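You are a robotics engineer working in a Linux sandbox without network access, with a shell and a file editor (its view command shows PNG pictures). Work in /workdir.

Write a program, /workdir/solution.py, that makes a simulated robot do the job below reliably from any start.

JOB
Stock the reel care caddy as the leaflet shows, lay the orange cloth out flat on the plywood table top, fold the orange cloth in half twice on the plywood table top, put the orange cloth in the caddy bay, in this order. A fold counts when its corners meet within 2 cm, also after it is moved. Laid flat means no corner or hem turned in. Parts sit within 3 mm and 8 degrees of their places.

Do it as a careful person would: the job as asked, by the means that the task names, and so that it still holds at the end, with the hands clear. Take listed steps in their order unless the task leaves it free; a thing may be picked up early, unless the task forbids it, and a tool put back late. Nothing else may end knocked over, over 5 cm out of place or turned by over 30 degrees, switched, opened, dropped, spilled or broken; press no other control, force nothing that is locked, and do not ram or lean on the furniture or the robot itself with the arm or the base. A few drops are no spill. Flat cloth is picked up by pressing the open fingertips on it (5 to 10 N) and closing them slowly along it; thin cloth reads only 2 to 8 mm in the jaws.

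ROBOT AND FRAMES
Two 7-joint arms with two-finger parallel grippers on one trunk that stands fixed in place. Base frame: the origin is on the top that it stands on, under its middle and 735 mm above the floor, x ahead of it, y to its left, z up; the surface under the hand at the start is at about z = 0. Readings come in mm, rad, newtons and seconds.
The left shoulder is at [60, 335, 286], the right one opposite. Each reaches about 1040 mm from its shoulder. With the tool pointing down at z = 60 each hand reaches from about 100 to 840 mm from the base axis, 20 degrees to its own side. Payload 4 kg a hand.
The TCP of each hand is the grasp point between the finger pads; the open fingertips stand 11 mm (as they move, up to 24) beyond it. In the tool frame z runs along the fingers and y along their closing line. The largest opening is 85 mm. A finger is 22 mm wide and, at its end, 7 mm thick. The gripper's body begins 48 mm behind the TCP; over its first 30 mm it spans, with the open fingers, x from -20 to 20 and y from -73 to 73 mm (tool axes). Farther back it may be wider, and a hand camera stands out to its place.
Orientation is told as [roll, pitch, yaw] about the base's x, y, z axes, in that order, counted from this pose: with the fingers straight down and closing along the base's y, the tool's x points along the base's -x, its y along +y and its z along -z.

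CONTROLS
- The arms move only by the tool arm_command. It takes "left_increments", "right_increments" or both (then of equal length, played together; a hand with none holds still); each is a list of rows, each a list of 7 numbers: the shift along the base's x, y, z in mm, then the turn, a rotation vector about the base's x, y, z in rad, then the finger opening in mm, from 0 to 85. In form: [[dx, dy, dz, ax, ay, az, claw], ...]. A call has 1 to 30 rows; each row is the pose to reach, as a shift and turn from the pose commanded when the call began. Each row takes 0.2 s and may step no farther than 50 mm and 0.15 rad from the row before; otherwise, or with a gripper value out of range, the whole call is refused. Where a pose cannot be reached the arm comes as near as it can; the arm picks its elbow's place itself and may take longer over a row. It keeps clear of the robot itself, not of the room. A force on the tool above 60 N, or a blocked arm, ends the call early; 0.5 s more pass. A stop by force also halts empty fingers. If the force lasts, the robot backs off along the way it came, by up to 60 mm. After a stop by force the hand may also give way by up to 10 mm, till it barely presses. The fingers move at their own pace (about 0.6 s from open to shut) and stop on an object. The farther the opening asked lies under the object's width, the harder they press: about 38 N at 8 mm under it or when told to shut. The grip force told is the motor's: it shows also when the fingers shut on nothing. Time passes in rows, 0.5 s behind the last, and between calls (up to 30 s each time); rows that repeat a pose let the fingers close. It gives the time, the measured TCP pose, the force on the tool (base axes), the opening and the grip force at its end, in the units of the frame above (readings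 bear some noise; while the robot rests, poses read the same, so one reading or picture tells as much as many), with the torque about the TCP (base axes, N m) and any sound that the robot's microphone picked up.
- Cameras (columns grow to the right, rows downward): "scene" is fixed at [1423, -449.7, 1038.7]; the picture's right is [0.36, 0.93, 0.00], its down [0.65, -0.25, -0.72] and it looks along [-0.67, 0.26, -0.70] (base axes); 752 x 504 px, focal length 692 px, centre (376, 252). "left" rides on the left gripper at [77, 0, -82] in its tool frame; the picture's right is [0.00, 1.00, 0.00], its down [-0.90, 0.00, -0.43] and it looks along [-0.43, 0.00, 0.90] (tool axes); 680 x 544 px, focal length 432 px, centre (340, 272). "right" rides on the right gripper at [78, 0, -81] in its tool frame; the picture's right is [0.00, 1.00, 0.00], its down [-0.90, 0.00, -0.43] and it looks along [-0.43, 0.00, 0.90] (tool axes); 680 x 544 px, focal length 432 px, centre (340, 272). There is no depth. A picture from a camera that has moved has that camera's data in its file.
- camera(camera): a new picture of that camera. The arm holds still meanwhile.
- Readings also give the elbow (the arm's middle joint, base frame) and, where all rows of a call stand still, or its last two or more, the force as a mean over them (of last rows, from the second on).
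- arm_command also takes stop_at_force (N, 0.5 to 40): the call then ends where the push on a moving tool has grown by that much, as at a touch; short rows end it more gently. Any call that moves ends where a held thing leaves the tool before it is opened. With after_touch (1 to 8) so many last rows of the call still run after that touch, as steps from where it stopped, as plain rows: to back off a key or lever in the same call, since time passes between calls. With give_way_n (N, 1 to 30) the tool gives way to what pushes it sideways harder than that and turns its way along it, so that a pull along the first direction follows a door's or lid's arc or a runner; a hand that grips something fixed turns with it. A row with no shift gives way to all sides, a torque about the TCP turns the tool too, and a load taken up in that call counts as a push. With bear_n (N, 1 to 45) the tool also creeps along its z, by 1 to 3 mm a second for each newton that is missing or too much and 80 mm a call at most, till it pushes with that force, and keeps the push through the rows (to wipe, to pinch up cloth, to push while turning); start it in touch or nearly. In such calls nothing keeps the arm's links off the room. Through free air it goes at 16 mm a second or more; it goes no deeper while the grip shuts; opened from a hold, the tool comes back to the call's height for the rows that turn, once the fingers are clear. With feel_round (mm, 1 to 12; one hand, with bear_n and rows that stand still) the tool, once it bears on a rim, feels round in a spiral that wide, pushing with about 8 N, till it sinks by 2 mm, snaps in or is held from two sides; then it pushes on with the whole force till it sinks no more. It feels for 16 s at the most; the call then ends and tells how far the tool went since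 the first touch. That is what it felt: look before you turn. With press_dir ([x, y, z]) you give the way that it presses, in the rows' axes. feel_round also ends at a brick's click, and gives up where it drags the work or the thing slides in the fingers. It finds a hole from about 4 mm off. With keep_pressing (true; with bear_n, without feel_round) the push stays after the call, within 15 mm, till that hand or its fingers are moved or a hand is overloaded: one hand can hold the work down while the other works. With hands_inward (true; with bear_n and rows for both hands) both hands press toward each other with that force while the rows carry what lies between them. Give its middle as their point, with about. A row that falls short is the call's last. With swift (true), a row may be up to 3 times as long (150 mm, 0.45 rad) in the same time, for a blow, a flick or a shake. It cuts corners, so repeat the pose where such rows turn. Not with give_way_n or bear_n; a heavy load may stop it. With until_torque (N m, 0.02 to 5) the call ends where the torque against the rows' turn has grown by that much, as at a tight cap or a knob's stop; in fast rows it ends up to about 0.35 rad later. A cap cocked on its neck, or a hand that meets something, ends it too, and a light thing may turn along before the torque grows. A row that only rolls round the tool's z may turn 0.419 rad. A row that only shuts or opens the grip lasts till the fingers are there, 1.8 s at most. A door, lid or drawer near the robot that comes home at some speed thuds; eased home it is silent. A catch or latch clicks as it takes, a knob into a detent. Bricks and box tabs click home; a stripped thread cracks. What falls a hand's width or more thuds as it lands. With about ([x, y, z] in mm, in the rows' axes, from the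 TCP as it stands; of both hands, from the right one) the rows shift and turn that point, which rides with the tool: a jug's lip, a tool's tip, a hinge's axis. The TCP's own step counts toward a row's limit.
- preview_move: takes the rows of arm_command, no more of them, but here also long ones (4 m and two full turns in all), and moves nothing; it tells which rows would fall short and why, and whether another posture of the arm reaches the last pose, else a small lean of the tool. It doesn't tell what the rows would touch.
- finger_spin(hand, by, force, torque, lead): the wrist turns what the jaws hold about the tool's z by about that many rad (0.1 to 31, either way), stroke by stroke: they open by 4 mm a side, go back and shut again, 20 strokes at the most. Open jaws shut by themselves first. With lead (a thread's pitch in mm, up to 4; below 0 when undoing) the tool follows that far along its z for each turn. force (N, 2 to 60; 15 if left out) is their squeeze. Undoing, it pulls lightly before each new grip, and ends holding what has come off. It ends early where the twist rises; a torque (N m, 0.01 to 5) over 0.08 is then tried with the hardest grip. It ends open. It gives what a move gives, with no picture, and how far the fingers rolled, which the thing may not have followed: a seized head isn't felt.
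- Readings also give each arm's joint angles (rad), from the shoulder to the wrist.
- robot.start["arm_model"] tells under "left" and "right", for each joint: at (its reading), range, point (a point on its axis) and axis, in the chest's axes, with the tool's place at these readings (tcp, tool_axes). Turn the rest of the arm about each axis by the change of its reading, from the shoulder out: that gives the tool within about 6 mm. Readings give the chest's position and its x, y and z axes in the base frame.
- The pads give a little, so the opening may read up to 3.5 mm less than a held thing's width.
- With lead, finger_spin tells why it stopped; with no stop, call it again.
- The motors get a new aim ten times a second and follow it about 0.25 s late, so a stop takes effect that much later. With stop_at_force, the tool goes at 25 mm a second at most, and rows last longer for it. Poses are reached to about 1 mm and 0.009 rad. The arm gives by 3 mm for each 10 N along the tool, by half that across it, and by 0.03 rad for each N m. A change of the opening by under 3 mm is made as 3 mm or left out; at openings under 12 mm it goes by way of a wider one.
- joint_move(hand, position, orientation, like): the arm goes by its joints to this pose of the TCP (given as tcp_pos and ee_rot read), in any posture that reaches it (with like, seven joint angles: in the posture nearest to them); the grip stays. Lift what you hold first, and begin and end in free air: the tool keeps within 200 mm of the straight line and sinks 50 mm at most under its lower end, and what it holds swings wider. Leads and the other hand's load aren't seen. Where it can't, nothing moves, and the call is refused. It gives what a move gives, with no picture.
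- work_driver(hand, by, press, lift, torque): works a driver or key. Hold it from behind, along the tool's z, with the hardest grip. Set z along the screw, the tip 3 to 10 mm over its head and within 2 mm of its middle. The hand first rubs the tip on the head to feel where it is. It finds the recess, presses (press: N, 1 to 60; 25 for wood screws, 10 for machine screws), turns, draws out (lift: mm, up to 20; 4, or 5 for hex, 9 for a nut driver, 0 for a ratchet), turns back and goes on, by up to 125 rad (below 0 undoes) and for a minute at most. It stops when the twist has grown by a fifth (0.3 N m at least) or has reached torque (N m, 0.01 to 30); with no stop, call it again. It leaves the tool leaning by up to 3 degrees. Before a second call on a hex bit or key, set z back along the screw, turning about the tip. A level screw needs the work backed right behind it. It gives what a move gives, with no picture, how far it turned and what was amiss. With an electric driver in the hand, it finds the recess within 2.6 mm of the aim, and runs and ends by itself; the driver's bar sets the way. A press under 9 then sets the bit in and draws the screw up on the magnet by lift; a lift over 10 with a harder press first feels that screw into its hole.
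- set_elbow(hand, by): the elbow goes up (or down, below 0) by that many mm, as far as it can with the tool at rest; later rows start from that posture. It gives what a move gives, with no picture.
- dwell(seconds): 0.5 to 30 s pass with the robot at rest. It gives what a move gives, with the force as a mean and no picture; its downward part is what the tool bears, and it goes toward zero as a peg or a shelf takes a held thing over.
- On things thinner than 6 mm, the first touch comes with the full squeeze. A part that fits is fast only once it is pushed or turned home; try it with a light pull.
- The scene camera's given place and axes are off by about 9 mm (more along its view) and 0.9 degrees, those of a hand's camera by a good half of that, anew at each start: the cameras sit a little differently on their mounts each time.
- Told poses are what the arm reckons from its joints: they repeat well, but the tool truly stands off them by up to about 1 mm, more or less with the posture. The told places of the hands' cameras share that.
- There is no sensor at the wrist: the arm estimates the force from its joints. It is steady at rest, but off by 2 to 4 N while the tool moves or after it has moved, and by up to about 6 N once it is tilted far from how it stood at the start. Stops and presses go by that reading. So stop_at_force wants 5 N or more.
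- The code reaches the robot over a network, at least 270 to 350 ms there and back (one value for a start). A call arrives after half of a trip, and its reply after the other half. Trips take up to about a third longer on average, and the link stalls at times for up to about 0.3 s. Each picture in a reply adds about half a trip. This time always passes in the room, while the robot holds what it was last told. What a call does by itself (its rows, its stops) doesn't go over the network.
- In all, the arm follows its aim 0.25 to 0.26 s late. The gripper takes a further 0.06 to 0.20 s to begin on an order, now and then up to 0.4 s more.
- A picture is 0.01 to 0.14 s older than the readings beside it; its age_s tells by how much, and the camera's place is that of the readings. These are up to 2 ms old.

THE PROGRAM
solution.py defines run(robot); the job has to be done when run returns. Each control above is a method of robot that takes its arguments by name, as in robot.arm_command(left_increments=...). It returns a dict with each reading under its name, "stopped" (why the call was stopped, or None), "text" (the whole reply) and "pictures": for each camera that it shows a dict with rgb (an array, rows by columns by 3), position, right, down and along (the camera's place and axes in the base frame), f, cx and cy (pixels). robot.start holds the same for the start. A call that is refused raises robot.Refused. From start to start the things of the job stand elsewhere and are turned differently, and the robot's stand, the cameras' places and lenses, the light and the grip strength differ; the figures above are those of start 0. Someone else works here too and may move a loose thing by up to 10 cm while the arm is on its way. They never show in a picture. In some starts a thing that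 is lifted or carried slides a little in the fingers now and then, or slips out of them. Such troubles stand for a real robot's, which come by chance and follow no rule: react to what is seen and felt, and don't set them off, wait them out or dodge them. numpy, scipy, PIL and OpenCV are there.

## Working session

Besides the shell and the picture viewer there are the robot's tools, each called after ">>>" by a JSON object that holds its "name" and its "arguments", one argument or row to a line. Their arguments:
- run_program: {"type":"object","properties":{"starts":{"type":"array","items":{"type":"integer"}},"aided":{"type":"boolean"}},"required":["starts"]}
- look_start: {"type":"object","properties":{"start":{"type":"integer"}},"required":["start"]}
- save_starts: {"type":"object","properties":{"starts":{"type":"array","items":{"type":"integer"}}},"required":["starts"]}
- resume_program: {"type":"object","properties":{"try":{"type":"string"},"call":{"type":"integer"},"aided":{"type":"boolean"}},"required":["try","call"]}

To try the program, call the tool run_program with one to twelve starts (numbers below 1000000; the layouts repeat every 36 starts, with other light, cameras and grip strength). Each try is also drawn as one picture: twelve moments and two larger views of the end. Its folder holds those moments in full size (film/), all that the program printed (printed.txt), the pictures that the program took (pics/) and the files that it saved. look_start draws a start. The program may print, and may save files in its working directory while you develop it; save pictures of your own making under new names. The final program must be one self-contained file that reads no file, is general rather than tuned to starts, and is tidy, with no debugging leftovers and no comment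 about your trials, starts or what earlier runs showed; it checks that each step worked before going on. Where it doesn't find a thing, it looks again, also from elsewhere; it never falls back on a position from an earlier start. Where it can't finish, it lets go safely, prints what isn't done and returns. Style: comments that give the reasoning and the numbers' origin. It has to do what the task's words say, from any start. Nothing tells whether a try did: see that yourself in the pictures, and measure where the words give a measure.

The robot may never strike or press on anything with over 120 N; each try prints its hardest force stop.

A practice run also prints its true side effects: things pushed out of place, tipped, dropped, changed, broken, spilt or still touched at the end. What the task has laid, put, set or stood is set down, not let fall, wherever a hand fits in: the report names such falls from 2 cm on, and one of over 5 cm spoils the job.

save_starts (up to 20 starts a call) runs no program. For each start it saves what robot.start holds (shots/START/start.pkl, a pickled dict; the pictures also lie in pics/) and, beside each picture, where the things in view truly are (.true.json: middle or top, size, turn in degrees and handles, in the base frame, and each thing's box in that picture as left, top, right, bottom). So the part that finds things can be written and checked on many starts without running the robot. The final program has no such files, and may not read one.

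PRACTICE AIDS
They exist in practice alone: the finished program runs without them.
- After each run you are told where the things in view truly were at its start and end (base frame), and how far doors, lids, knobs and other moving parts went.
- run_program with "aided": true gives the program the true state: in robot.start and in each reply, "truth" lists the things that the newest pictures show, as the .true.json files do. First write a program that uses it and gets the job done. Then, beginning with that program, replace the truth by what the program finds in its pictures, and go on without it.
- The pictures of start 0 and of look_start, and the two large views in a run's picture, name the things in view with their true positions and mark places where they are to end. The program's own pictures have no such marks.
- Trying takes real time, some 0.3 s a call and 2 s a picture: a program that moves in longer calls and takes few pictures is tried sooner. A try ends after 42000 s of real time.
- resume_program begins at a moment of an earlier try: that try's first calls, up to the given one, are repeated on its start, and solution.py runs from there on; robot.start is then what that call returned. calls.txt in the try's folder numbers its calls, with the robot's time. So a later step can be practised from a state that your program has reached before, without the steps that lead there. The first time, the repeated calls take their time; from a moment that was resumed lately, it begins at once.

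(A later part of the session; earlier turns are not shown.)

```bash
cd /workdir; cat src/77_edge.py src/80_handling.py
```

```text
# -------------------------------------------- planning to take folded cloth by its faces

# A pinch from above shifts folded layers against each other by 10 mm and more. So folded cloth
# is slid till a hem juts over the table's edge, and is taken there between the flat pads.
# Its four corners are listed counterclockwise, beginning with the two of that hem.
JUT = 15.5              # even limp cloth stands out this far; from 20 mm on it may hang down
PRESS_BACK = 70.0       # the fingertips slide it from there: more cloth before them would buckle

# A hand on a hem: how far its fingers are turned off square, and the side that its camera is on.
Clamp = namedtuple("Clamp", "hand yaw side")


def axis_of(quad):
    """The way from the hem into the cloth."""
    return unit(at(quad[2] + quad[3] - quad[0] - quad[1], 0))


def length_of(quad):
    return dist(quad[:2].mean(0), quad[2:].mean(0))


def hem_first(quad, axis):
    return max(each_hem(quad), key=lambda rolled: axis_of(rolled) @ axis)


def slide_ways(quad, target):
    """(cost, points, headings) of curves for the pressed spot. Cloth that is pulled near one end
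    swings in behind like a trailer; what it must be turned beyond that may wrinkle it."""
    axes = axis_of(quad), axis_of(target)
    start, end = (at(q[:2].mean(0), 0) + axis * PRESS_BACK for q, axis in zip((quad, target), axes))
    length, span, angle = length_of(quad), dist(start, end), heading(axes[0])
    arm, limp = length / 2 - PRESS_BACK, 2 * (length / SIDE) ** 3
    swing = arm / (arm ** 2 + (length ** 2 + dist(*quad[:2]) ** 2) / 12)   # rad for each mm aside
    t = np.linspace(0, 1, 3 + int(max(span / 16, abs(wrap(heading(axes[1]) - angle)) / 0.08)))[:, None]
    for lead, tail in itertools.product((0, 0.35, 0.7), repeat=2):
        points = ((1 - t) ** 3 * start + 3 * (1 - t) ** 2 * t * (start - axes[0] * lead * span)
                  + 3 * (1 - t) * t ** 2 * (end + axes[1] * tail * span) + t ** 3 * end)
        angles, cost = [angle], 0.0
        for x, y, _ in np.diff(points, axis=0):
            c, s = np.cos(angles[-1]), np.sin(angles[-1])
            angles.append(angles[-1] - swing * (c * y - s * x))
            cost += np.hypot(x, y) / 500 + limp * max(c * x + s * y, 0) / 60   # pushing wrinkles it too
        forced = wrap(heading(axes[1]) - angles[-1])
        for first, last in ((0, 1), (0, 0.55), (0.3, 0.7)):
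            yield (cost + abs(forced) * (limp + 0.05 / (last - first)), points,
                   angles + forced * np.clip((t[:, 0] - first) / (last - first), 0, 1))


def free_slides(bench, jobs):
    """Of all ways for these (cost, quad, target), those that keep clear: (cost, target, stations)."""
    for cost, quad, target, points, angles in cheapest(
            (cost + extra, quad, target, points, angles) for cost, quad, target in jobs
            for extra, points, angles in slide_ways(quad, target)):
        border = from_base([*points[0, :2], angles[0]], border_of(quad, 8))
        swept = np.array([to_base([*p[:2], angle], border) for p, angle in zip(points, angles)])
        room, jut = bench.sliding_room(swept).min(1), bench.overhang(swept).max(1)
        if room.min() > min(room[0] - 3, 5) and jut.max() < max(jut[0], JUT) + 18:
            yield cost, target, list(zip(points, angles))


def pressing(bench, hand, stations, turned):
    """Poses with both fingertips on the cloth at each station, or None."""
    poses = []
    for point, angle in stations:
        way = toward(angle + turned)
        way *= np.sign(way @ outward(hand, point))
        lean = least_lean(hand, at(point, 30), way)
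        poses.append(touching(at(point, 2), angle + turned, way * min(lean, 1), 70))
        if lean > 0.75 or not workable(bench, {hand: poses[-1]}):
            return None
    return poses


def slide_plan(bench, jobs):
    """(hand, poses, target) for the best of these (cost, quad, target), or None."""
    for _, target, stations in itertools.islice(free_slides(bench, jobs), 40):
        plans = []
        for hand, turned in itertools.product(HANDS, np.radians(np.arange(0, 360, 30))):
            poses = pressing(bench, hand, stations, turned)
            if poses:
                plans.append((max(np.hypot(*pose[4:6]) + 0.05 * twist(hand, pose) ** 2 for pose in poses)
                              + 0.1 * abs(np.sin(turned)), hand, poses))
        if plans:
            return *cheapest(plans)[0][1:], target
    return None


def clamping(clamp, tip, axis, path, opening=0.0):
    """Poses for each (along the axis, up, degrees) of the path, with the fingertips that far from
    the tip, and the fingers pitched down by that much about the hem."""
    z = turn(clamp.yaw) @ axis
    x = np.cross(z, UP) * clamp.side
    poses = []
    for along, up, degrees in path:
        R = cv2.Rodrigues(np.cross(UP, axis) * np.radians(degrees))[0] @ np.column_stack([x, np.cross(z, x), z])
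        poses.append(pose_of(tip + axis * along + UP * up - 24 * R[:, 2], R, opening))
    return poses


def taking(clamp, tip, axis):
    """From above, round the hem and onto it; 12 degrees keep the lower finger off the table."""
    return clamping(clamp, tip, axis, ((-40, 130, 60), (-45, 60, 25), (-35, 2, 12), (0, 2, 12)), 50)


def folding_over(bench, clamp, tip, axis, depth, length, aside):
    """(cost, poses that lay the held hem on the far one, poses that let go). The arch is so low
    that the cloth hangs slack, and what lies on the table stays there."""
    # Stowing shifts the upper layers by 7 mm away from the loose side; half of that is made up for.
    end, axis = length - 2 * depth, turn(-np.sign(aside) * 3.5 / length) @ axis
    return [(0, clamping(clamp, tip, axis, (
        (8, 25, 45), (30, 52, 80), (70, 75, 90), (130, 85, 90), (190, 75, 90), (end - 40, 52, 92),
        (end - 18, 26, 108), (end - 3, 13, 130))), clamping(clamp, tip + axis * end, axis, (
            (-1, 14, 130), (-1, 14, 130), (35, 14, 130), (45, 80, 110)), 12))]


def into_bay(bench, clamp, tip, axis, depth, length, aside):
    """The same for hanging the cloth and laying it along the bay. It lands 20 mm inside one wall
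    and is dragged 40 mm, which pulls it straight. Close to its shoulder the hand must slant."""
    caddy, hang = bench.frame(), length - depth
    for (steep, pitch), way in itertools.product(((90, 55), (90, 68), (70, 55), (55, 55), (45, 50)), (-1, 1)):
        trail = toward(caddy[2]) * way
        middle = to_base(caddy, at(BAY_MIDDLE, BAY_Z)) + np.cross(trail, UP) * aside
        end = middle + trail * (BAY_HALF[0] - 60 - hang)
        near = middle + trail * np.clip((tip - middle) @ trail, -110, 110)   # round the arm's foot
        lift = clamping(clamp, tip, axis, ((8, 30, 45), (35, 90, 80), (70, hang + 70, 90)))
        over = clamping(clamp, near, unit(axis + trail), ((0, hang + 62, max(steep, 70)),))
        bend = (90 - steep) / 3   # from slanting fingers it hangs that far before them
        down = clamping(clamp, end, trail, (
            (hang + 50 - bend, hang + 55, steep), (hang + 48 - bend, hang + 15, steep),
            (hang + 10 - bend, hang - 25, steep), (70, 65, steep - (steep - pitch) / 7),
            (25, 28, (steep + pitch) / 2), (0, 11, pitch)))
        leave = clamping(clamp, end, trail, ((-1, 12, pitch), (-1, 12, pitch), (-28, 18, pitch + 7),
                                             (-32, 90, min(steep, 75))), 16)
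        yield (pitch - steep + 35) / 60 + 0.03 * twist(clamp.hand, down[0]) ** 2, lift + over + down, leave


def clamp_plan(bench, quad, aside, then):
    """(cost, hand, poses to take the hem, to lay it, to let go) or None. The hand takes it that
    far to the right of its middle; then is folding_over or into_bay."""
    axis, hem, plans = axis_of(quad), at(quad[:2].mean(0), 0), []
    for yaw, hand, side in itertools.product(np.radians([0, -7, 7, -14, 14, -21, 21, -28, 28, -35, 35]), HANDS, (-1, 1)):
        if 3 * yaw ** 2 > least_cost(plans, np.inf):
            break
        # The pad is 22 mm wide; its nearer corner stays 2.5 mm off the table.
        clamp, tip = Clamp(hand, yaw, side), hem + np.cross(axis, UP) * aside
        depth = (bench.overhang(tip) - 2.5 - 11 * abs(np.sin(yaw))) / (axis @ bench.edge[1])
        take = taking(clamp, tip + axis * depth, axis)
        if all(can_take(hand, pose) for pose in take):
            for cost, lay, leave in then(bench, clamp, tip + axis * depth, axis, depth, length_of(quad), aside):
                knots = unwound(hand, take + lay + leave)
                # Bench.clearance takes the bay as filled to the brim.
                if all(workable(bench, {hand: changed(pose, z=max(pose[2], 70))}, 4)
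                       for pose in [*knots, *(knots[1:] + knots[:-1]) / 2]):
                    plans.append((cost + 3 * yaw ** 2 + 0.03 * twist(hand, take[-1]) ** 2
                                  + 4 * max(wrist_bend(hand, take[-2]) - 1.75, 0), hand, take, lay, leave))
                    break
    return cheapest(plans)[0] if plans else None


def edge_places(bench, length, then):
    """(cost, quad) of places at the edge where cloth of that length can be taken, and 20 mm to
    either side of which it can too."""
    middle, inward = bench.edge
    quads = [rectangle(middle + np.cross(inward, UP) * along - inward * JUT, inward, length, SIDE / 2)
             for along in np.arange(-700, 701, 20)]
    costs = np.array([(bench.sliding_room(border_of(quad, 10)).min() > -10
                       and clamp_plan(bench, quad, 0, then) or [np.inf])[0] for quad in quads])
    return [(2 * cost, quad) for cost, quad in zip(maximum_filter1d(costs, 3), quads) if cost < np.inf]


def at_the_edge(bench, places, jut):
    """The places, moved to where the edge was last seen."""
    inward = bench.edge[1]
    hems = [(cost, at(quad[:2].mean(0), 0), length_of(quad)) for cost, quad in places]
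    return [(cost, rectangle(hem + inward * (bench.overhang(hem) - jut), inward, length, SIDE / 2))
            for cost, hem, length in hems]


# ------------------------------------------------------------------ handling the cloth

class Handling:
    """The looks and moves that all work on the cloth is made of."""

    def __init__(self, rig, bench):
        self.rig, self.bench = rig, bench
        self.spot = None      # where the cloth was last seen or laid
        self.held = None      # the lane that it was last laid in, while it still lies there

    def alone(self, hand, goal):
        """One hand goes to the goal, the other out of its way."""
        return travel_both(self.rig, self.bench, {hand: goal, other(hand): parking(other(hand))})

    def view_of(self, spot, height, short=0.2):
        """(hand, view) of the spot from that height, or from the next that is clear; or None."""
        hand = nearer_hand(spot)
        for height in range(height, 601, 40):
            pose = overlook(hand, spot, height, short)
            if pose is not None and self.bench.clearance(hand, pose) > 15 and self.alone(hand, pose):
                view = self.rig.look(hand)
                self.bench.find_edge(hand, view)
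                return hand, view
        return None

    def look(self, height=560):
        """Look down on the cloth till a picture shows all of it; search the table if need be."""
        spots = [to_base(self.bench.frame(), (u, v, 0)) for u, v in
                 ((380, 0), (380, -250), (380, 250), (0, -250), (-380, 0))]
        for spot in [self.spot] * (self.spot is not None) + spots:
            outline = None
            for aim in ((height, 0.2), (600, 0.22), (600, 0.08)):
                seen = self.view_of(spot, *aim)
                outline = seen and see_cloth(self.bench, *seen, spot) or outline
                if outline is None and aim[0] == 600:
                    break
                if outline is not None:
                    spot = self.spot = outline.centre
                    if outline.whole:
                        break
            if outline is not None:
                return outline
            height = 600
        raise Trouble("the cloth wasn't found")

    def holding(self, hand):
        return self.rig.opening[hand] == 0 and self.rig.width(hand) > 1.1

    def mind_the_leaflet(self):
        """Before a hand goes lower: an elbow that has strayed aside would come down on it."""
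        for hand in filter(self.bench.behind_the_rack, HANDS):
            self.rig.raise_elbow(hand)

    def touch_down(self, poses):
        """Bring the fingertips to 5 mm over these poses; False if they can't get there."""
        hover = {hand: reaching(hand, changed(pose, by=120 * UP)) for hand, pose in poses.items()}
        if not travel_both(self.rig, self.bench, {hand: hover.get(hand, parking(hand)) for hand in HANDS}):
            return False
        for up, step in ((22, 45), (5, 8)):
            self.mind_the_leaflet()
            self.rig.move({hand: [changed(pose, by=up * UP)] for hand, pose in poses.items()}, step)
        return True

    def bear(self, changes, force, steps):
        """Press the fingertips on the table while each hand goes to its (opening, shift)."""
        ways = {}
        for hand, (opening, shift) in changes.items():
            here = self.rig.pose(hand)
            ways[hand] = [here] * 7    # the push takes over a second to build up
            for share in np.minimum(np.arange(1, steps + 3) / steps, 1):
                pose = changed(here, opening=here[6] + (opening - here[6]) * share, by=shift * share)
                ways[hand].append(changed(pose, by=UP * (tip_drop(pose) - tip_drop(here))))
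        self.rig.move(ways, bear_n=force, press_dir=[0, 0, -1])

    def pinch(self, poses, kind=Hold):
        """Press the open fingertips on the cloth and close them slowly; gives the hold or None."""
        rig = self.rig
        if not self.touch_down(poses):
            return None
        # The cloth between two hands can't stretch: the inner fingertips stay where they are.
        self.bear({hand: (0, way * PINCH / 2) for hand, way in toward_each_other(poses).items()}, 8, 5)
        hold = kind({hand: rig.pose(hand) for hand in poses})
        rig.move({hand: [changed(rig.pose(hand), by=12 * UP)] for hand in poses})
        if all(map(self.holding, poses)):
            return hold
        self.smooth_out(poses)
        return None

    def withdraw(self, hands, opening, away=np.zeros(3)):
        rig = self.rig
        rig.move({hand: [changed(rig.pose(hand), opening=opening)] * 2
                  + [reaching(hand, changed(rig.pose(hand), opening=opening, by=by))
                     for by in (away + 15 * UP, away + 100 * UP)] for hand in hands}, 25)

    def smooth_out(self, hands):
        """Undo the pinches: the fingertips press on the cloth as they open, and pull it flat."""
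        rig, opening = self.rig, PINCH + 8
        rig.move({hand: [changed(rig.pose(hand), by=-8 * UP)] for hand in hands}, 8)
        ways = toward_each_other({hand: rig.pose(hand) for hand in hands})
        self.bear({hand: (opening, -way * opening / 2) for hand, way in ways.items()}, 5, 6)
        self.withdraw(hands, opening)

    def follow(self, ways, step):
        """Carry the cloth along each hand's poses. Where it slips out of a hand the call ends;
        then go on, so that the other hand still lays it down."""
        hand, first = next(iter(ways)), 0
        for _ in range(3):
            stopped = self.rig.move({hand: way[first:] for hand, way in ways.items()}, step)
            if "left the tool" not in (stopped or ""):
                break
            spans = [dist(pose[:3], self.rig.pose(hand)[:3]) for pose in ways[hand][first:]]
            first += min(np.argmin(spans) + 1, len(spans) - 1)

    def carry(self, hold, places, step=22.0):
        """Move the hold through these places."""
        stations = [hold.poses(*place) for place in places]
        self.follow({hand: [poses[hand] for poses in stations] for hand in hold.hands}, step)
        hold.middle, hold.heading, _ = places[-1]

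    def lower(self, hold, places):
        """Lay the hanging cloth down through these places."""
        self.rig.wait(0.5)   # till it hangs still
        for place in places:
            self.mind_the_leaflet()
            self.carry(hold, [place], 18)

    def stroke(self, first, last, pull):
        """Pass the shut fingertips from one point to the other. Unless pull is None, they then
        press on the cloth there and shift by that much."""
        rig, options = self.rig, []
        for hand, turned, far, tilt in itertools.product(HANDS, (0, -1, 1), np.arange(0, 1, 0.1), (0, 0.3)):
            lean = outward(hand, last) * far + unit(at(last - first, 0)) * tilt
            poses = [touching(p, heading(outward(hand, last)) + turned, lean, 0) for p in (first, last)]
            if all(workable(self.bench, {hand: changed(pose, by=UP * up)}) for pose in poses for up in (-4, 35)):
                options.append((far + tilt + 0.1 * abs(turned), hand, poses))
        for _, hand, poses in cheapest(options, 1):
            if self.alone(hand, changed(poses[0], by=35 * UP)):
                rig.go(hand, *poses, step=12)
                if pull is not None:
                    self.bear({hand: (0, pull)}, 5, 1)
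                rig.go(hand, changed(rig.pose(hand), by=40 * UP))

    def slide(self, jobs):
        """Slide the cloth for the best of these (cost, quad, target), with two fingertips pressed
        on it; gives that target and the angle turned, or None."""
        rig, plan = self.rig, slide_plan(self.bench, jobs)
        if plan is None or not self.touch_down({plan[0]: plan[1][0]}):
            return None
        hand, poses, target = plan
        for first in range(0, len(poses) - 1, 12):   # so many fit in one call
            here = rig.pose(hand)
            way = [changed(pose, by=UP * (here[2] - poses[first][2])) for pose in poses[first + 1:first + 13]]
            rig.go(hand, *[here] * 5, *way, step=30, bear_n=5, press_dir=[0, 0, -1])
        rig.go(hand, *(reaching(hand, changed(rig.pose(hand), by=up * UP)) for up in (25, 70)))
        self.spot, self.held = target.mean(0), None
        return target, poses[-1][3] - poses[0][3]
```

```bash
cd /workdir; cat src/82_spread.py src/85_fold.py src/90_run.py
```

```text
# ----------------------------------------------------------------- spreading the cloth

PATIENCE = 2400.0       # seconds after which no new attempt is begun


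class Spreading(Handling):
    """Lays the cloth out flat, where it can be taken up for the first fold."""

    def __init__(self, rig, bench):
        super().__init__(rig, bench)
        self.doubled = False  # whether it lies bent back along the line that it last hung from
        self.chance = np.random.default_rng(0)   # so that a choice that fails isn't repeated

        def next_pinch(quad, share):
            costs = [least_cost(hem_pinches(bench, hem), 8) for hem in each_hem(quad)]
            return share * costs[2] + (1 - share) * min(costs)

        # It is best taken by the opposite hem next; above all if it was turned over, which leaves
        # the held hem doubled.
        self.lanes = {flip: Lanes(bench, SPREAD, functools.partial(next_pinch, share=share))
                      for flip, share in ((False, 0.4), (True, 1.0))}

    def stretch(self, hold, widest):
        """Move the hands apart till the cloth between them is taut, but no wider than that."""
        rig, along = self.rig, toward(hold.heading)
        for _ in range(8):
            hold.span = widest
            rig.move({hand: [pose] for hand, pose in hold.poses(hold.middle, hold.heading, 0).items()},
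                     22, stop_at_force=6)
            hold.span = dist(*(fingertip(rig.pose(hand)) for hand in HANDS))
            pull = (rig.force("left") - rig.force("right")) @ along / 2
            if pull > 2.5 or hold.span > widest - 5 or not all(map(self.holding, HANDS)):
                break
        hold.span -= 4 + 2 * max(pull, 0)   # the arms give by about 1 mm a newton each

    def lay(self, hold, way, lane):
        """Follow the way that Hold.way_to gave, or its end; its last five places are the lane."""
        self.carry(hold, way[:-4])
        self.lower(hold, way[-4:-2] if self.doubled else way[-4:])
        self.spot, self.held = laid_quad(lane, SPREAD).mean(0), lane

    def was_held(self, point):
        """Whether the cloth has just hung from the hem that lies there."""
        return self.held is not None and (point - self.held.middle) @ self.held.trail < 70

    def staleness(self, a, b):
        """What speaks against these tips because the cloth has just hung from them."""
        near = sum(self.was_held(tip.point) for tip in (a, b))
        return 0.8 * near if self.doubled else 0.6 * (near == 2)

    def lane_for(self, hold, flip):
        return self.lanes[flip].best(hold, lambda lane: 8 * abs(hold.turns_over(lane) - (2 * flip - 1)))

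    def spread_plans(self, outline, flip):
        """Ways to hang the cloth from two tips, best first: neighbouring true corners are best.
        It is to be laid with its other face up if flip."""
        pairs, plans = [], []
        for a, b in itertools.combinations(outline.corners(), 2):
            apart = dist(a.point, b.point) / SIDE
            merit = (a.score + b.score + 0.7 * min(apart, 1) - 8 * max(apart - 1.03, 0)
                     - 3 * max(0.85 * np.sqrt(outline.area) / SIDE - apart, 0))
            pairs += [(self.chance.normal(0, 0.07) + self.staleness(a, b) * (not flip) - merit, a, b)] * (apart > 0.4)
        for flaw, a, b in cheapest(pairs):
            if flaw + 0.15 > least_cost(plans, np.inf):
                break
            ends = [corner_spots(outline, a, b.point, PINCH_INSET), corner_spots(outline, b, a.point, PINCH_INSET)]
            for cost, poses in pinch_pairs(self.bench, ends, 2):
                hold = HemHold(poses, outline.centre)
                hold.span = max(hold.span - PINCH, SPREAD.span)
                extra, lane, way = self.lane_for(hold, flip)
                if lane:
                    plans.append((flaw + 0.1 * cost + 0.05 * extra, poses, lane, way))
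        return cheapest(plans)

    def spread(self, outline, flip):
        """Hang the cloth from two pinches, stretch it and lay it down."""
        plans = self.spread_plans(outline, flip)
        if not plans:
            self.drag(outline)
            return
        _, poses, lane, way = plans[0]
        hold = self.pinch(poses, functools.partial(HemHold, centre=outline.centre))
        if hold is None:
            return
        if hold.span < SPREAD.span - 20:   # the way was planned for hands that far apart
            pinched, hold.middle = {hand: [self.rig.pose(hand)] for hand in HANDS}, way[0][0]
            self.stretch(hold, SPREAD.span)
            if hold.span < SPREAD.span - 20:
                _, lane, way = self.lane_for(hold, flip)
            if lane is None:
                self.rig.move(pinched, 22)
                self.smooth_out(HANDS)
                self.drag(self.look())
                return
        easiest = min(range(2, len(way) - 4), key=lambda k: max(
            dist(way[k][0], shoulder) for shoulder in SHOULDER.values()))
        self.carry(hold, way[:easiest + 1])
        if all(map(self.holding, HANDS)):
            self.stretch(hold, 1.3 * SIDE)
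        # Held by opposite corners it is wider than planned; it must then sag to fit the lane.
        while hold.span > SPREAD.span + 40 and not (
                hold.can_follow(self.bench, way[easiest:]) and self.bench.cloth_room(
                    lane.middle + np.outer([-1, 1], toward(lane.heading)) * (hold.span / 2 + 50)).min() > 15):
            hold.span -= 30
        self.doubled = hold.turns_over(lane) >= 0.5
        self.lay(hold, way[easiest:], lane)
        if self.doubled:
            self.let_slip(hold, lane)
        else:
            self.smooth_out(HANDS)

    def let_slip(self, hold, lane):
        """Let go of a hem that is bent back over the cloth, so that it falls forward."""
        stations = [(hold.poses(lane.middle + lane.trail * back + UP * up, hold.heading, 0), opening)
                    for back, up, opening in ((45, 30, 0), (35, 26, 24), (20, 20, 24), (-10, 14, 24), (-10, 90, 24))]
        self.rig.move({hand: [changed(poses[hand], opening=opening) for poses, opening in stations]
                       for hand in HANDS}, 12)

    def drag(self, outline):
        """With one hand, hang the cloth from a tip and lay it where both arms reach it."""
        options = [(cost - 3 * corner.score, hand, pose) for corner in outline.corners() for hand in HANDS
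                   for cost, pose in pinch_poses(self.bench, hand, corner_spots(
                       outline, corner, outline.centre, 15))[:2]]
        for _, hand, pose in cheapest(options, 8):
            _, lane, way = self.lanes[False].best(Hold({hand: pose}))
            if lane:
                hold, self.doubled = self.pinch({hand: pose}), False
                if hold:
                    self.lay(hold, way, lane)
                    self.withdraw([hand], PINCH)
                return
        raise Trouble("the cloth lies where no hand can pinch it")

    def sweep(self, corner, inward, shortfall):
        """Brush a corner outward. A tip that only stands up is then pressed flat; on a corner
        that is tucked under, that would set the crease."""
        self.stroke(at(corner + inward * (2 * shortfall + 30), 6), at(corner + inward * 9, 4),
                    -4 * inward if shortfall < 14 else None)

    def faults(self, outline):
        """The corners that are turned in, of cloth that is open enough to tell them."""
        if self.doubled and outline.area > 0.78 * SIDE ** 2:
            return [fault for fault in outline.turned_in() if not self.was_held(fault[0])]
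        return outline.turned_in() if outline.hems_lie_out() else []

    def tidy(self, outline):
        """Brush out the corners that are turned in, while that helps; gives the outline then."""
        earlier = np.inf
        while True:
            faults = self.faults(outline)
            total = sum(shortfall + 10 for *_, shortfall in faults)
            if not 0 < total < earlier - 6:
                return outline
            for fault in faults:
                self.sweep(*fault)
            outline, earlier = self.look(), total

    def flatten(self, anew):
        """Spread the cloth till it lies flat, at least once if anew; gives its outline then."""
        misses = 0
        while self.rig.read["clock"] < PATIENCE:
            outline = self.look() if anew else self.tidy(self.look())
            if outline.is_flat() and not anew:
                return outline
            # What brushing doesn't turn out is tucked under. A tuck may fall open as it hangs;
            # a small one that hasn't done so keeps its crease, and must be brought to the top.
            creased = any(shortfall < 22 and not self.was_held(point)
                          for point, _, shortfall in self.faults(outline))
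            misses = 0 if self.doubled else misses + (outline.area > 0.86 * SIDE ** 2)
            self.spread(outline, not self.doubled and (creased or misses > 3))
            anew = False
        raise Trouble("the cloth doesn't come to lie flat")


# ------------------------------------------------------- folding and stowing the cloth

def well_folded(outline, length, most=12):
    """Layers that lie apart make the outline larger than the folded cloth, or askew; a pleat that
    hides a corner dents it. A good fold is 3 mm over size, since its layers stand off the table."""
    return (np.abs(outline.excess(length, SIDE / 2) - [2, 2, 2, 2, 0]).max() < most
            and outline.inside(border_of(outline.quad(), 50)).min() > -10)


class Folding(Spreading):
    """Folds the flat cloth twice and lays it in the bay."""

    def __init__(self, rig, bench):
        super().__init__(rig, bench)
        self.loose = None     # from the folded cloth's middle toward its loose corners
        for u in (200, 0, 400, -200):
            if bench.edge is None:
                self.view_of(to_base(bench.frame(), (u, -300, 0)), 440)
        if bench.edge is None:
            raise Trouble("the table's edge wasn't found")
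        self.places = {folding_over: edge_places(bench, SIDE, folding_over)}
        self.fold_lanes = Lanes(bench, FOLD, lambda quad: least_cost(itertools.islice(free_slides(bench, [
            (cost, end, place) for end in each_hem(quad)[1::2]
            for cost, place in self.places[folding_over][::2]]), 1), 15))

    def first_fold(self, outline):
        """Lift the cloth by its middle line, so that its halves hang face to face, and lay it
        down so. Gives the outline of the folded cloth, or None."""
        bench = self.bench
        for _ in range(4):
            quad = outline.quad()
            plan = fold_plan(bench, self.fold_lanes, quad)
            if plan:
                break
            if not self.slide([(cost, *hems) for cost, place in fold_places(bench, self.fold_lanes, quad)
                               for hems in zip(each_hem(quad), each_hem(place))]):
                break
            outline = self.look()
            if not outline.is_flat():
                break
        hold = plan and self.pinch(plan[0], RidgeHold)
        if not hold:
            return None
        _, lane, way = plan
        # A corner that curls the wrong way may be tucked under at first; the drag bends it back.
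        for rise in (way[:-4], way[-2:-6:-1]):
            self.carry(hold, rise, 25)
            self.lower(hold, way[-4:])
        self.withdraw(HANDS, 14, -32 * lane.trail)
        self.spot, self.held = laid_quad(lane, FOLD).mean(0), lane
        self.loose, self.doubled = lane.trail, True
        outline = self.look(400)
        return outline if well_folded(outline, SIDE) else None

    def pat(self, quad, count):
        """Press so many loose corners flat: their tips may curl up by 15 mm."""
        for k in np.argsort(quad @ self.loose)[-count:]:
            inward = unit(unit(quad[k - 1] - quad[k]) + unit(quad[k - 3] - quad[k]))
            self.stroke(at(quad[k] + inward * 38, 18), at(quad[k] + inward * 11, 8), np.zeros(3))

    def to_the_edge(self, quads, then, jut):
        """Slide the cloth till the first hem of one of these quads juts over the table's edge.
        Gives its quad then and the plan to take it there, or None."""
        bench, length = self.bench, length_of(quads[0])
        for _ in range(5):
            jobs = [(cost, quad, target) for quad in quads
                    for cost, target in at_the_edge(bench, self.places[then], jut)]
            # Where no hand can turn it all the way, it is first drawn nearer.
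            slid = self.slide(jobs) or self.slide([(cost, quad, quad + (target - quad).mean(0) / 2)
                                                   for cost, quad, target in jobs])
            if slid is None:
                break
            self.loose = turn(slid[1]) @ self.loose
            quad = hem_first(self.look(360).quad(), axis_of(slid[0]))
            axis = axis_of(quad)
            quad[:2] -= axis * max(length - length_of(quad) - 3, 0)   # what hangs down doesn't show
            quads = [quad]
            if abs(bench.overhang(quad[:2]).mean() - jut) < 3 and axis @ bench.edge[1] > np.cos(0.12):
                # The loose corners stray least if the hand is a little nearer to them.
                plan = clamp_plan(bench, quad, 13 * np.sign(np.cross(axis, UP) @ self.loose), then)
                if plan:
                    return quad, *plan[1:]
        return None

    def by_the_faces(self, quads, then, thickness):
        """Take a hem between the pads at the table's edge and lay it as then plans it. All its
        layers are held if the jaws read that thickness: they read 2.4 on two layers and 4.0 on
        four, and one that they miss lies far back. True if that was done."""
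        rig = self.rig
        for jut in (JUT, JUT + 4):
            plan = self.to_the_edge(quads, then, jut)
            if plan is None or not self.alone(plan[1], plan[2][0]):
                break
            quad, hand, take, lay, leave = plan
            rig.go(hand, *take[1:-1])
            if rig.go(hand, take[-1], stop_at_force=10):   # the reckoned force jumps at times
                rig.go(hand, take[-1], stop_at_force=10)
            rig.go(hand, *(changed(rig.pose(hand), opening=opening) for opening in (34, 20, 0, 0)))
            if rig.width(hand) > thickness:
                self.follow({hand: lay[:-5]}, 18)
                rig.wait(0.5)   # till it hangs still
                self.follow({hand: lay[-5:]}, 13)
                rig.go(hand, *leave, step=10)
                return True
            rig.go(hand, take[-1], *take[::-1], step=25)
            quads = [hem_first(self.look(360).quad(), axis_of(quad))]
        return False

    def second_fold(self, outline):
        """Lay one end of the strip on the other. Gives the outline of the folded cloth, or None."""
        end = hem_first(outline.quad(), np.cross(UP, self.loose))
        self.pat(end, 2)
        if not self.by_the_faces([end, np.roll(end, 2, 0)], folding_over, 1.8):
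            return None
        self.spot = self.spot + self.bench.edge[1] * SIDE / 4
        outline = self.look(320)
        return outline if well_folded(outline, SIDE / 2) else None

    def stow(self, outline):
        """Carry the cloth by the side where all four layers end, and lay it in the bay."""
        bench, quad = self.bench, hem_first(outline.quad(), -self.loose)
        self.loose = self.loose + bench.edge[1]
        self.pat(quad, 1)
        seen = self.view_of(to_base(bench.frame(), (0, 40, 0)), 360)
        if seen:
            bench.follow_caddy(*seen, 0.24)   # the containers hide much of the rack now
        self.places[into_bay] = edge_places(bench, SIDE / 2, into_bay)
        if not self.by_the_faces([quad], into_bay, 3.55):
            return False
        self.spot = to_base(bench.frame(), at(BAY_MIDDLE, 0))
        outline = self.look(320)
        local = from_base(bench.frame(), outline.border)[:, :2] - BAY_MIDDLE
        return (np.abs(local) < BAY_HALF + 6).all() and well_folded(outline, SIDE / 2, 15)


# ----------------------------------------------------------------------------- the job

STEPS = ["stocking the caddy", "laying the cloth flat", "its first fold", "its second fold",
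         "putting it in the bay"]


def put_cloth_away(rig, bench, steps):
    """Spread, fold and stow the cloth; a step that fails its check is begun again from flat."""
    bench.map_room()
    cloth = Folding(rig, bench)
    for attempt in itertools.count():
        steps[:] = STEPS[1:]
        done = cloth.flatten(attempt % 3 == 2)   # it may lie flat where it can't be folded
        for step in (cloth.first_fold, cloth.second_fold, cloth.stow):
            del steps[0]
            done = step(done)
            if not done:
                break
        else:
            steps.clear()
            return


def let_go_safely(rig):
    """Lower whatever is still held till it rests, and open the fingers."""
    for hand in HANDS:
        pose = rig.pose(hand)
        if rig.read[hand + "_grip_force"] > 8 and rig.width(hand) > 1.1:
            rig.feel_down(hand, changed(pose, z=tip_drop(pose) + 4), 6)
            rig.go(hand, changed(rig.pose(hand), opening=min(rig.width(hand) + 20, WIDE)))


def run(robot):
    rig, steps = Rig(robot), list(STEPS)
    try:
        bench = survey(rig)
        Stocking(rig, bench).stock()
        put_cloth_away(rig, bench, steps)
        travel_both(rig, bench, {hand: parking(hand) for hand in HANDS})
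    except Exception as trouble:   # whatever it was, the hands must end empty and clear
        print(f"Not done: {', '.join(steps)} ({trouble})")
        let_go_safely(rig)
        unwind_both(rig)
```

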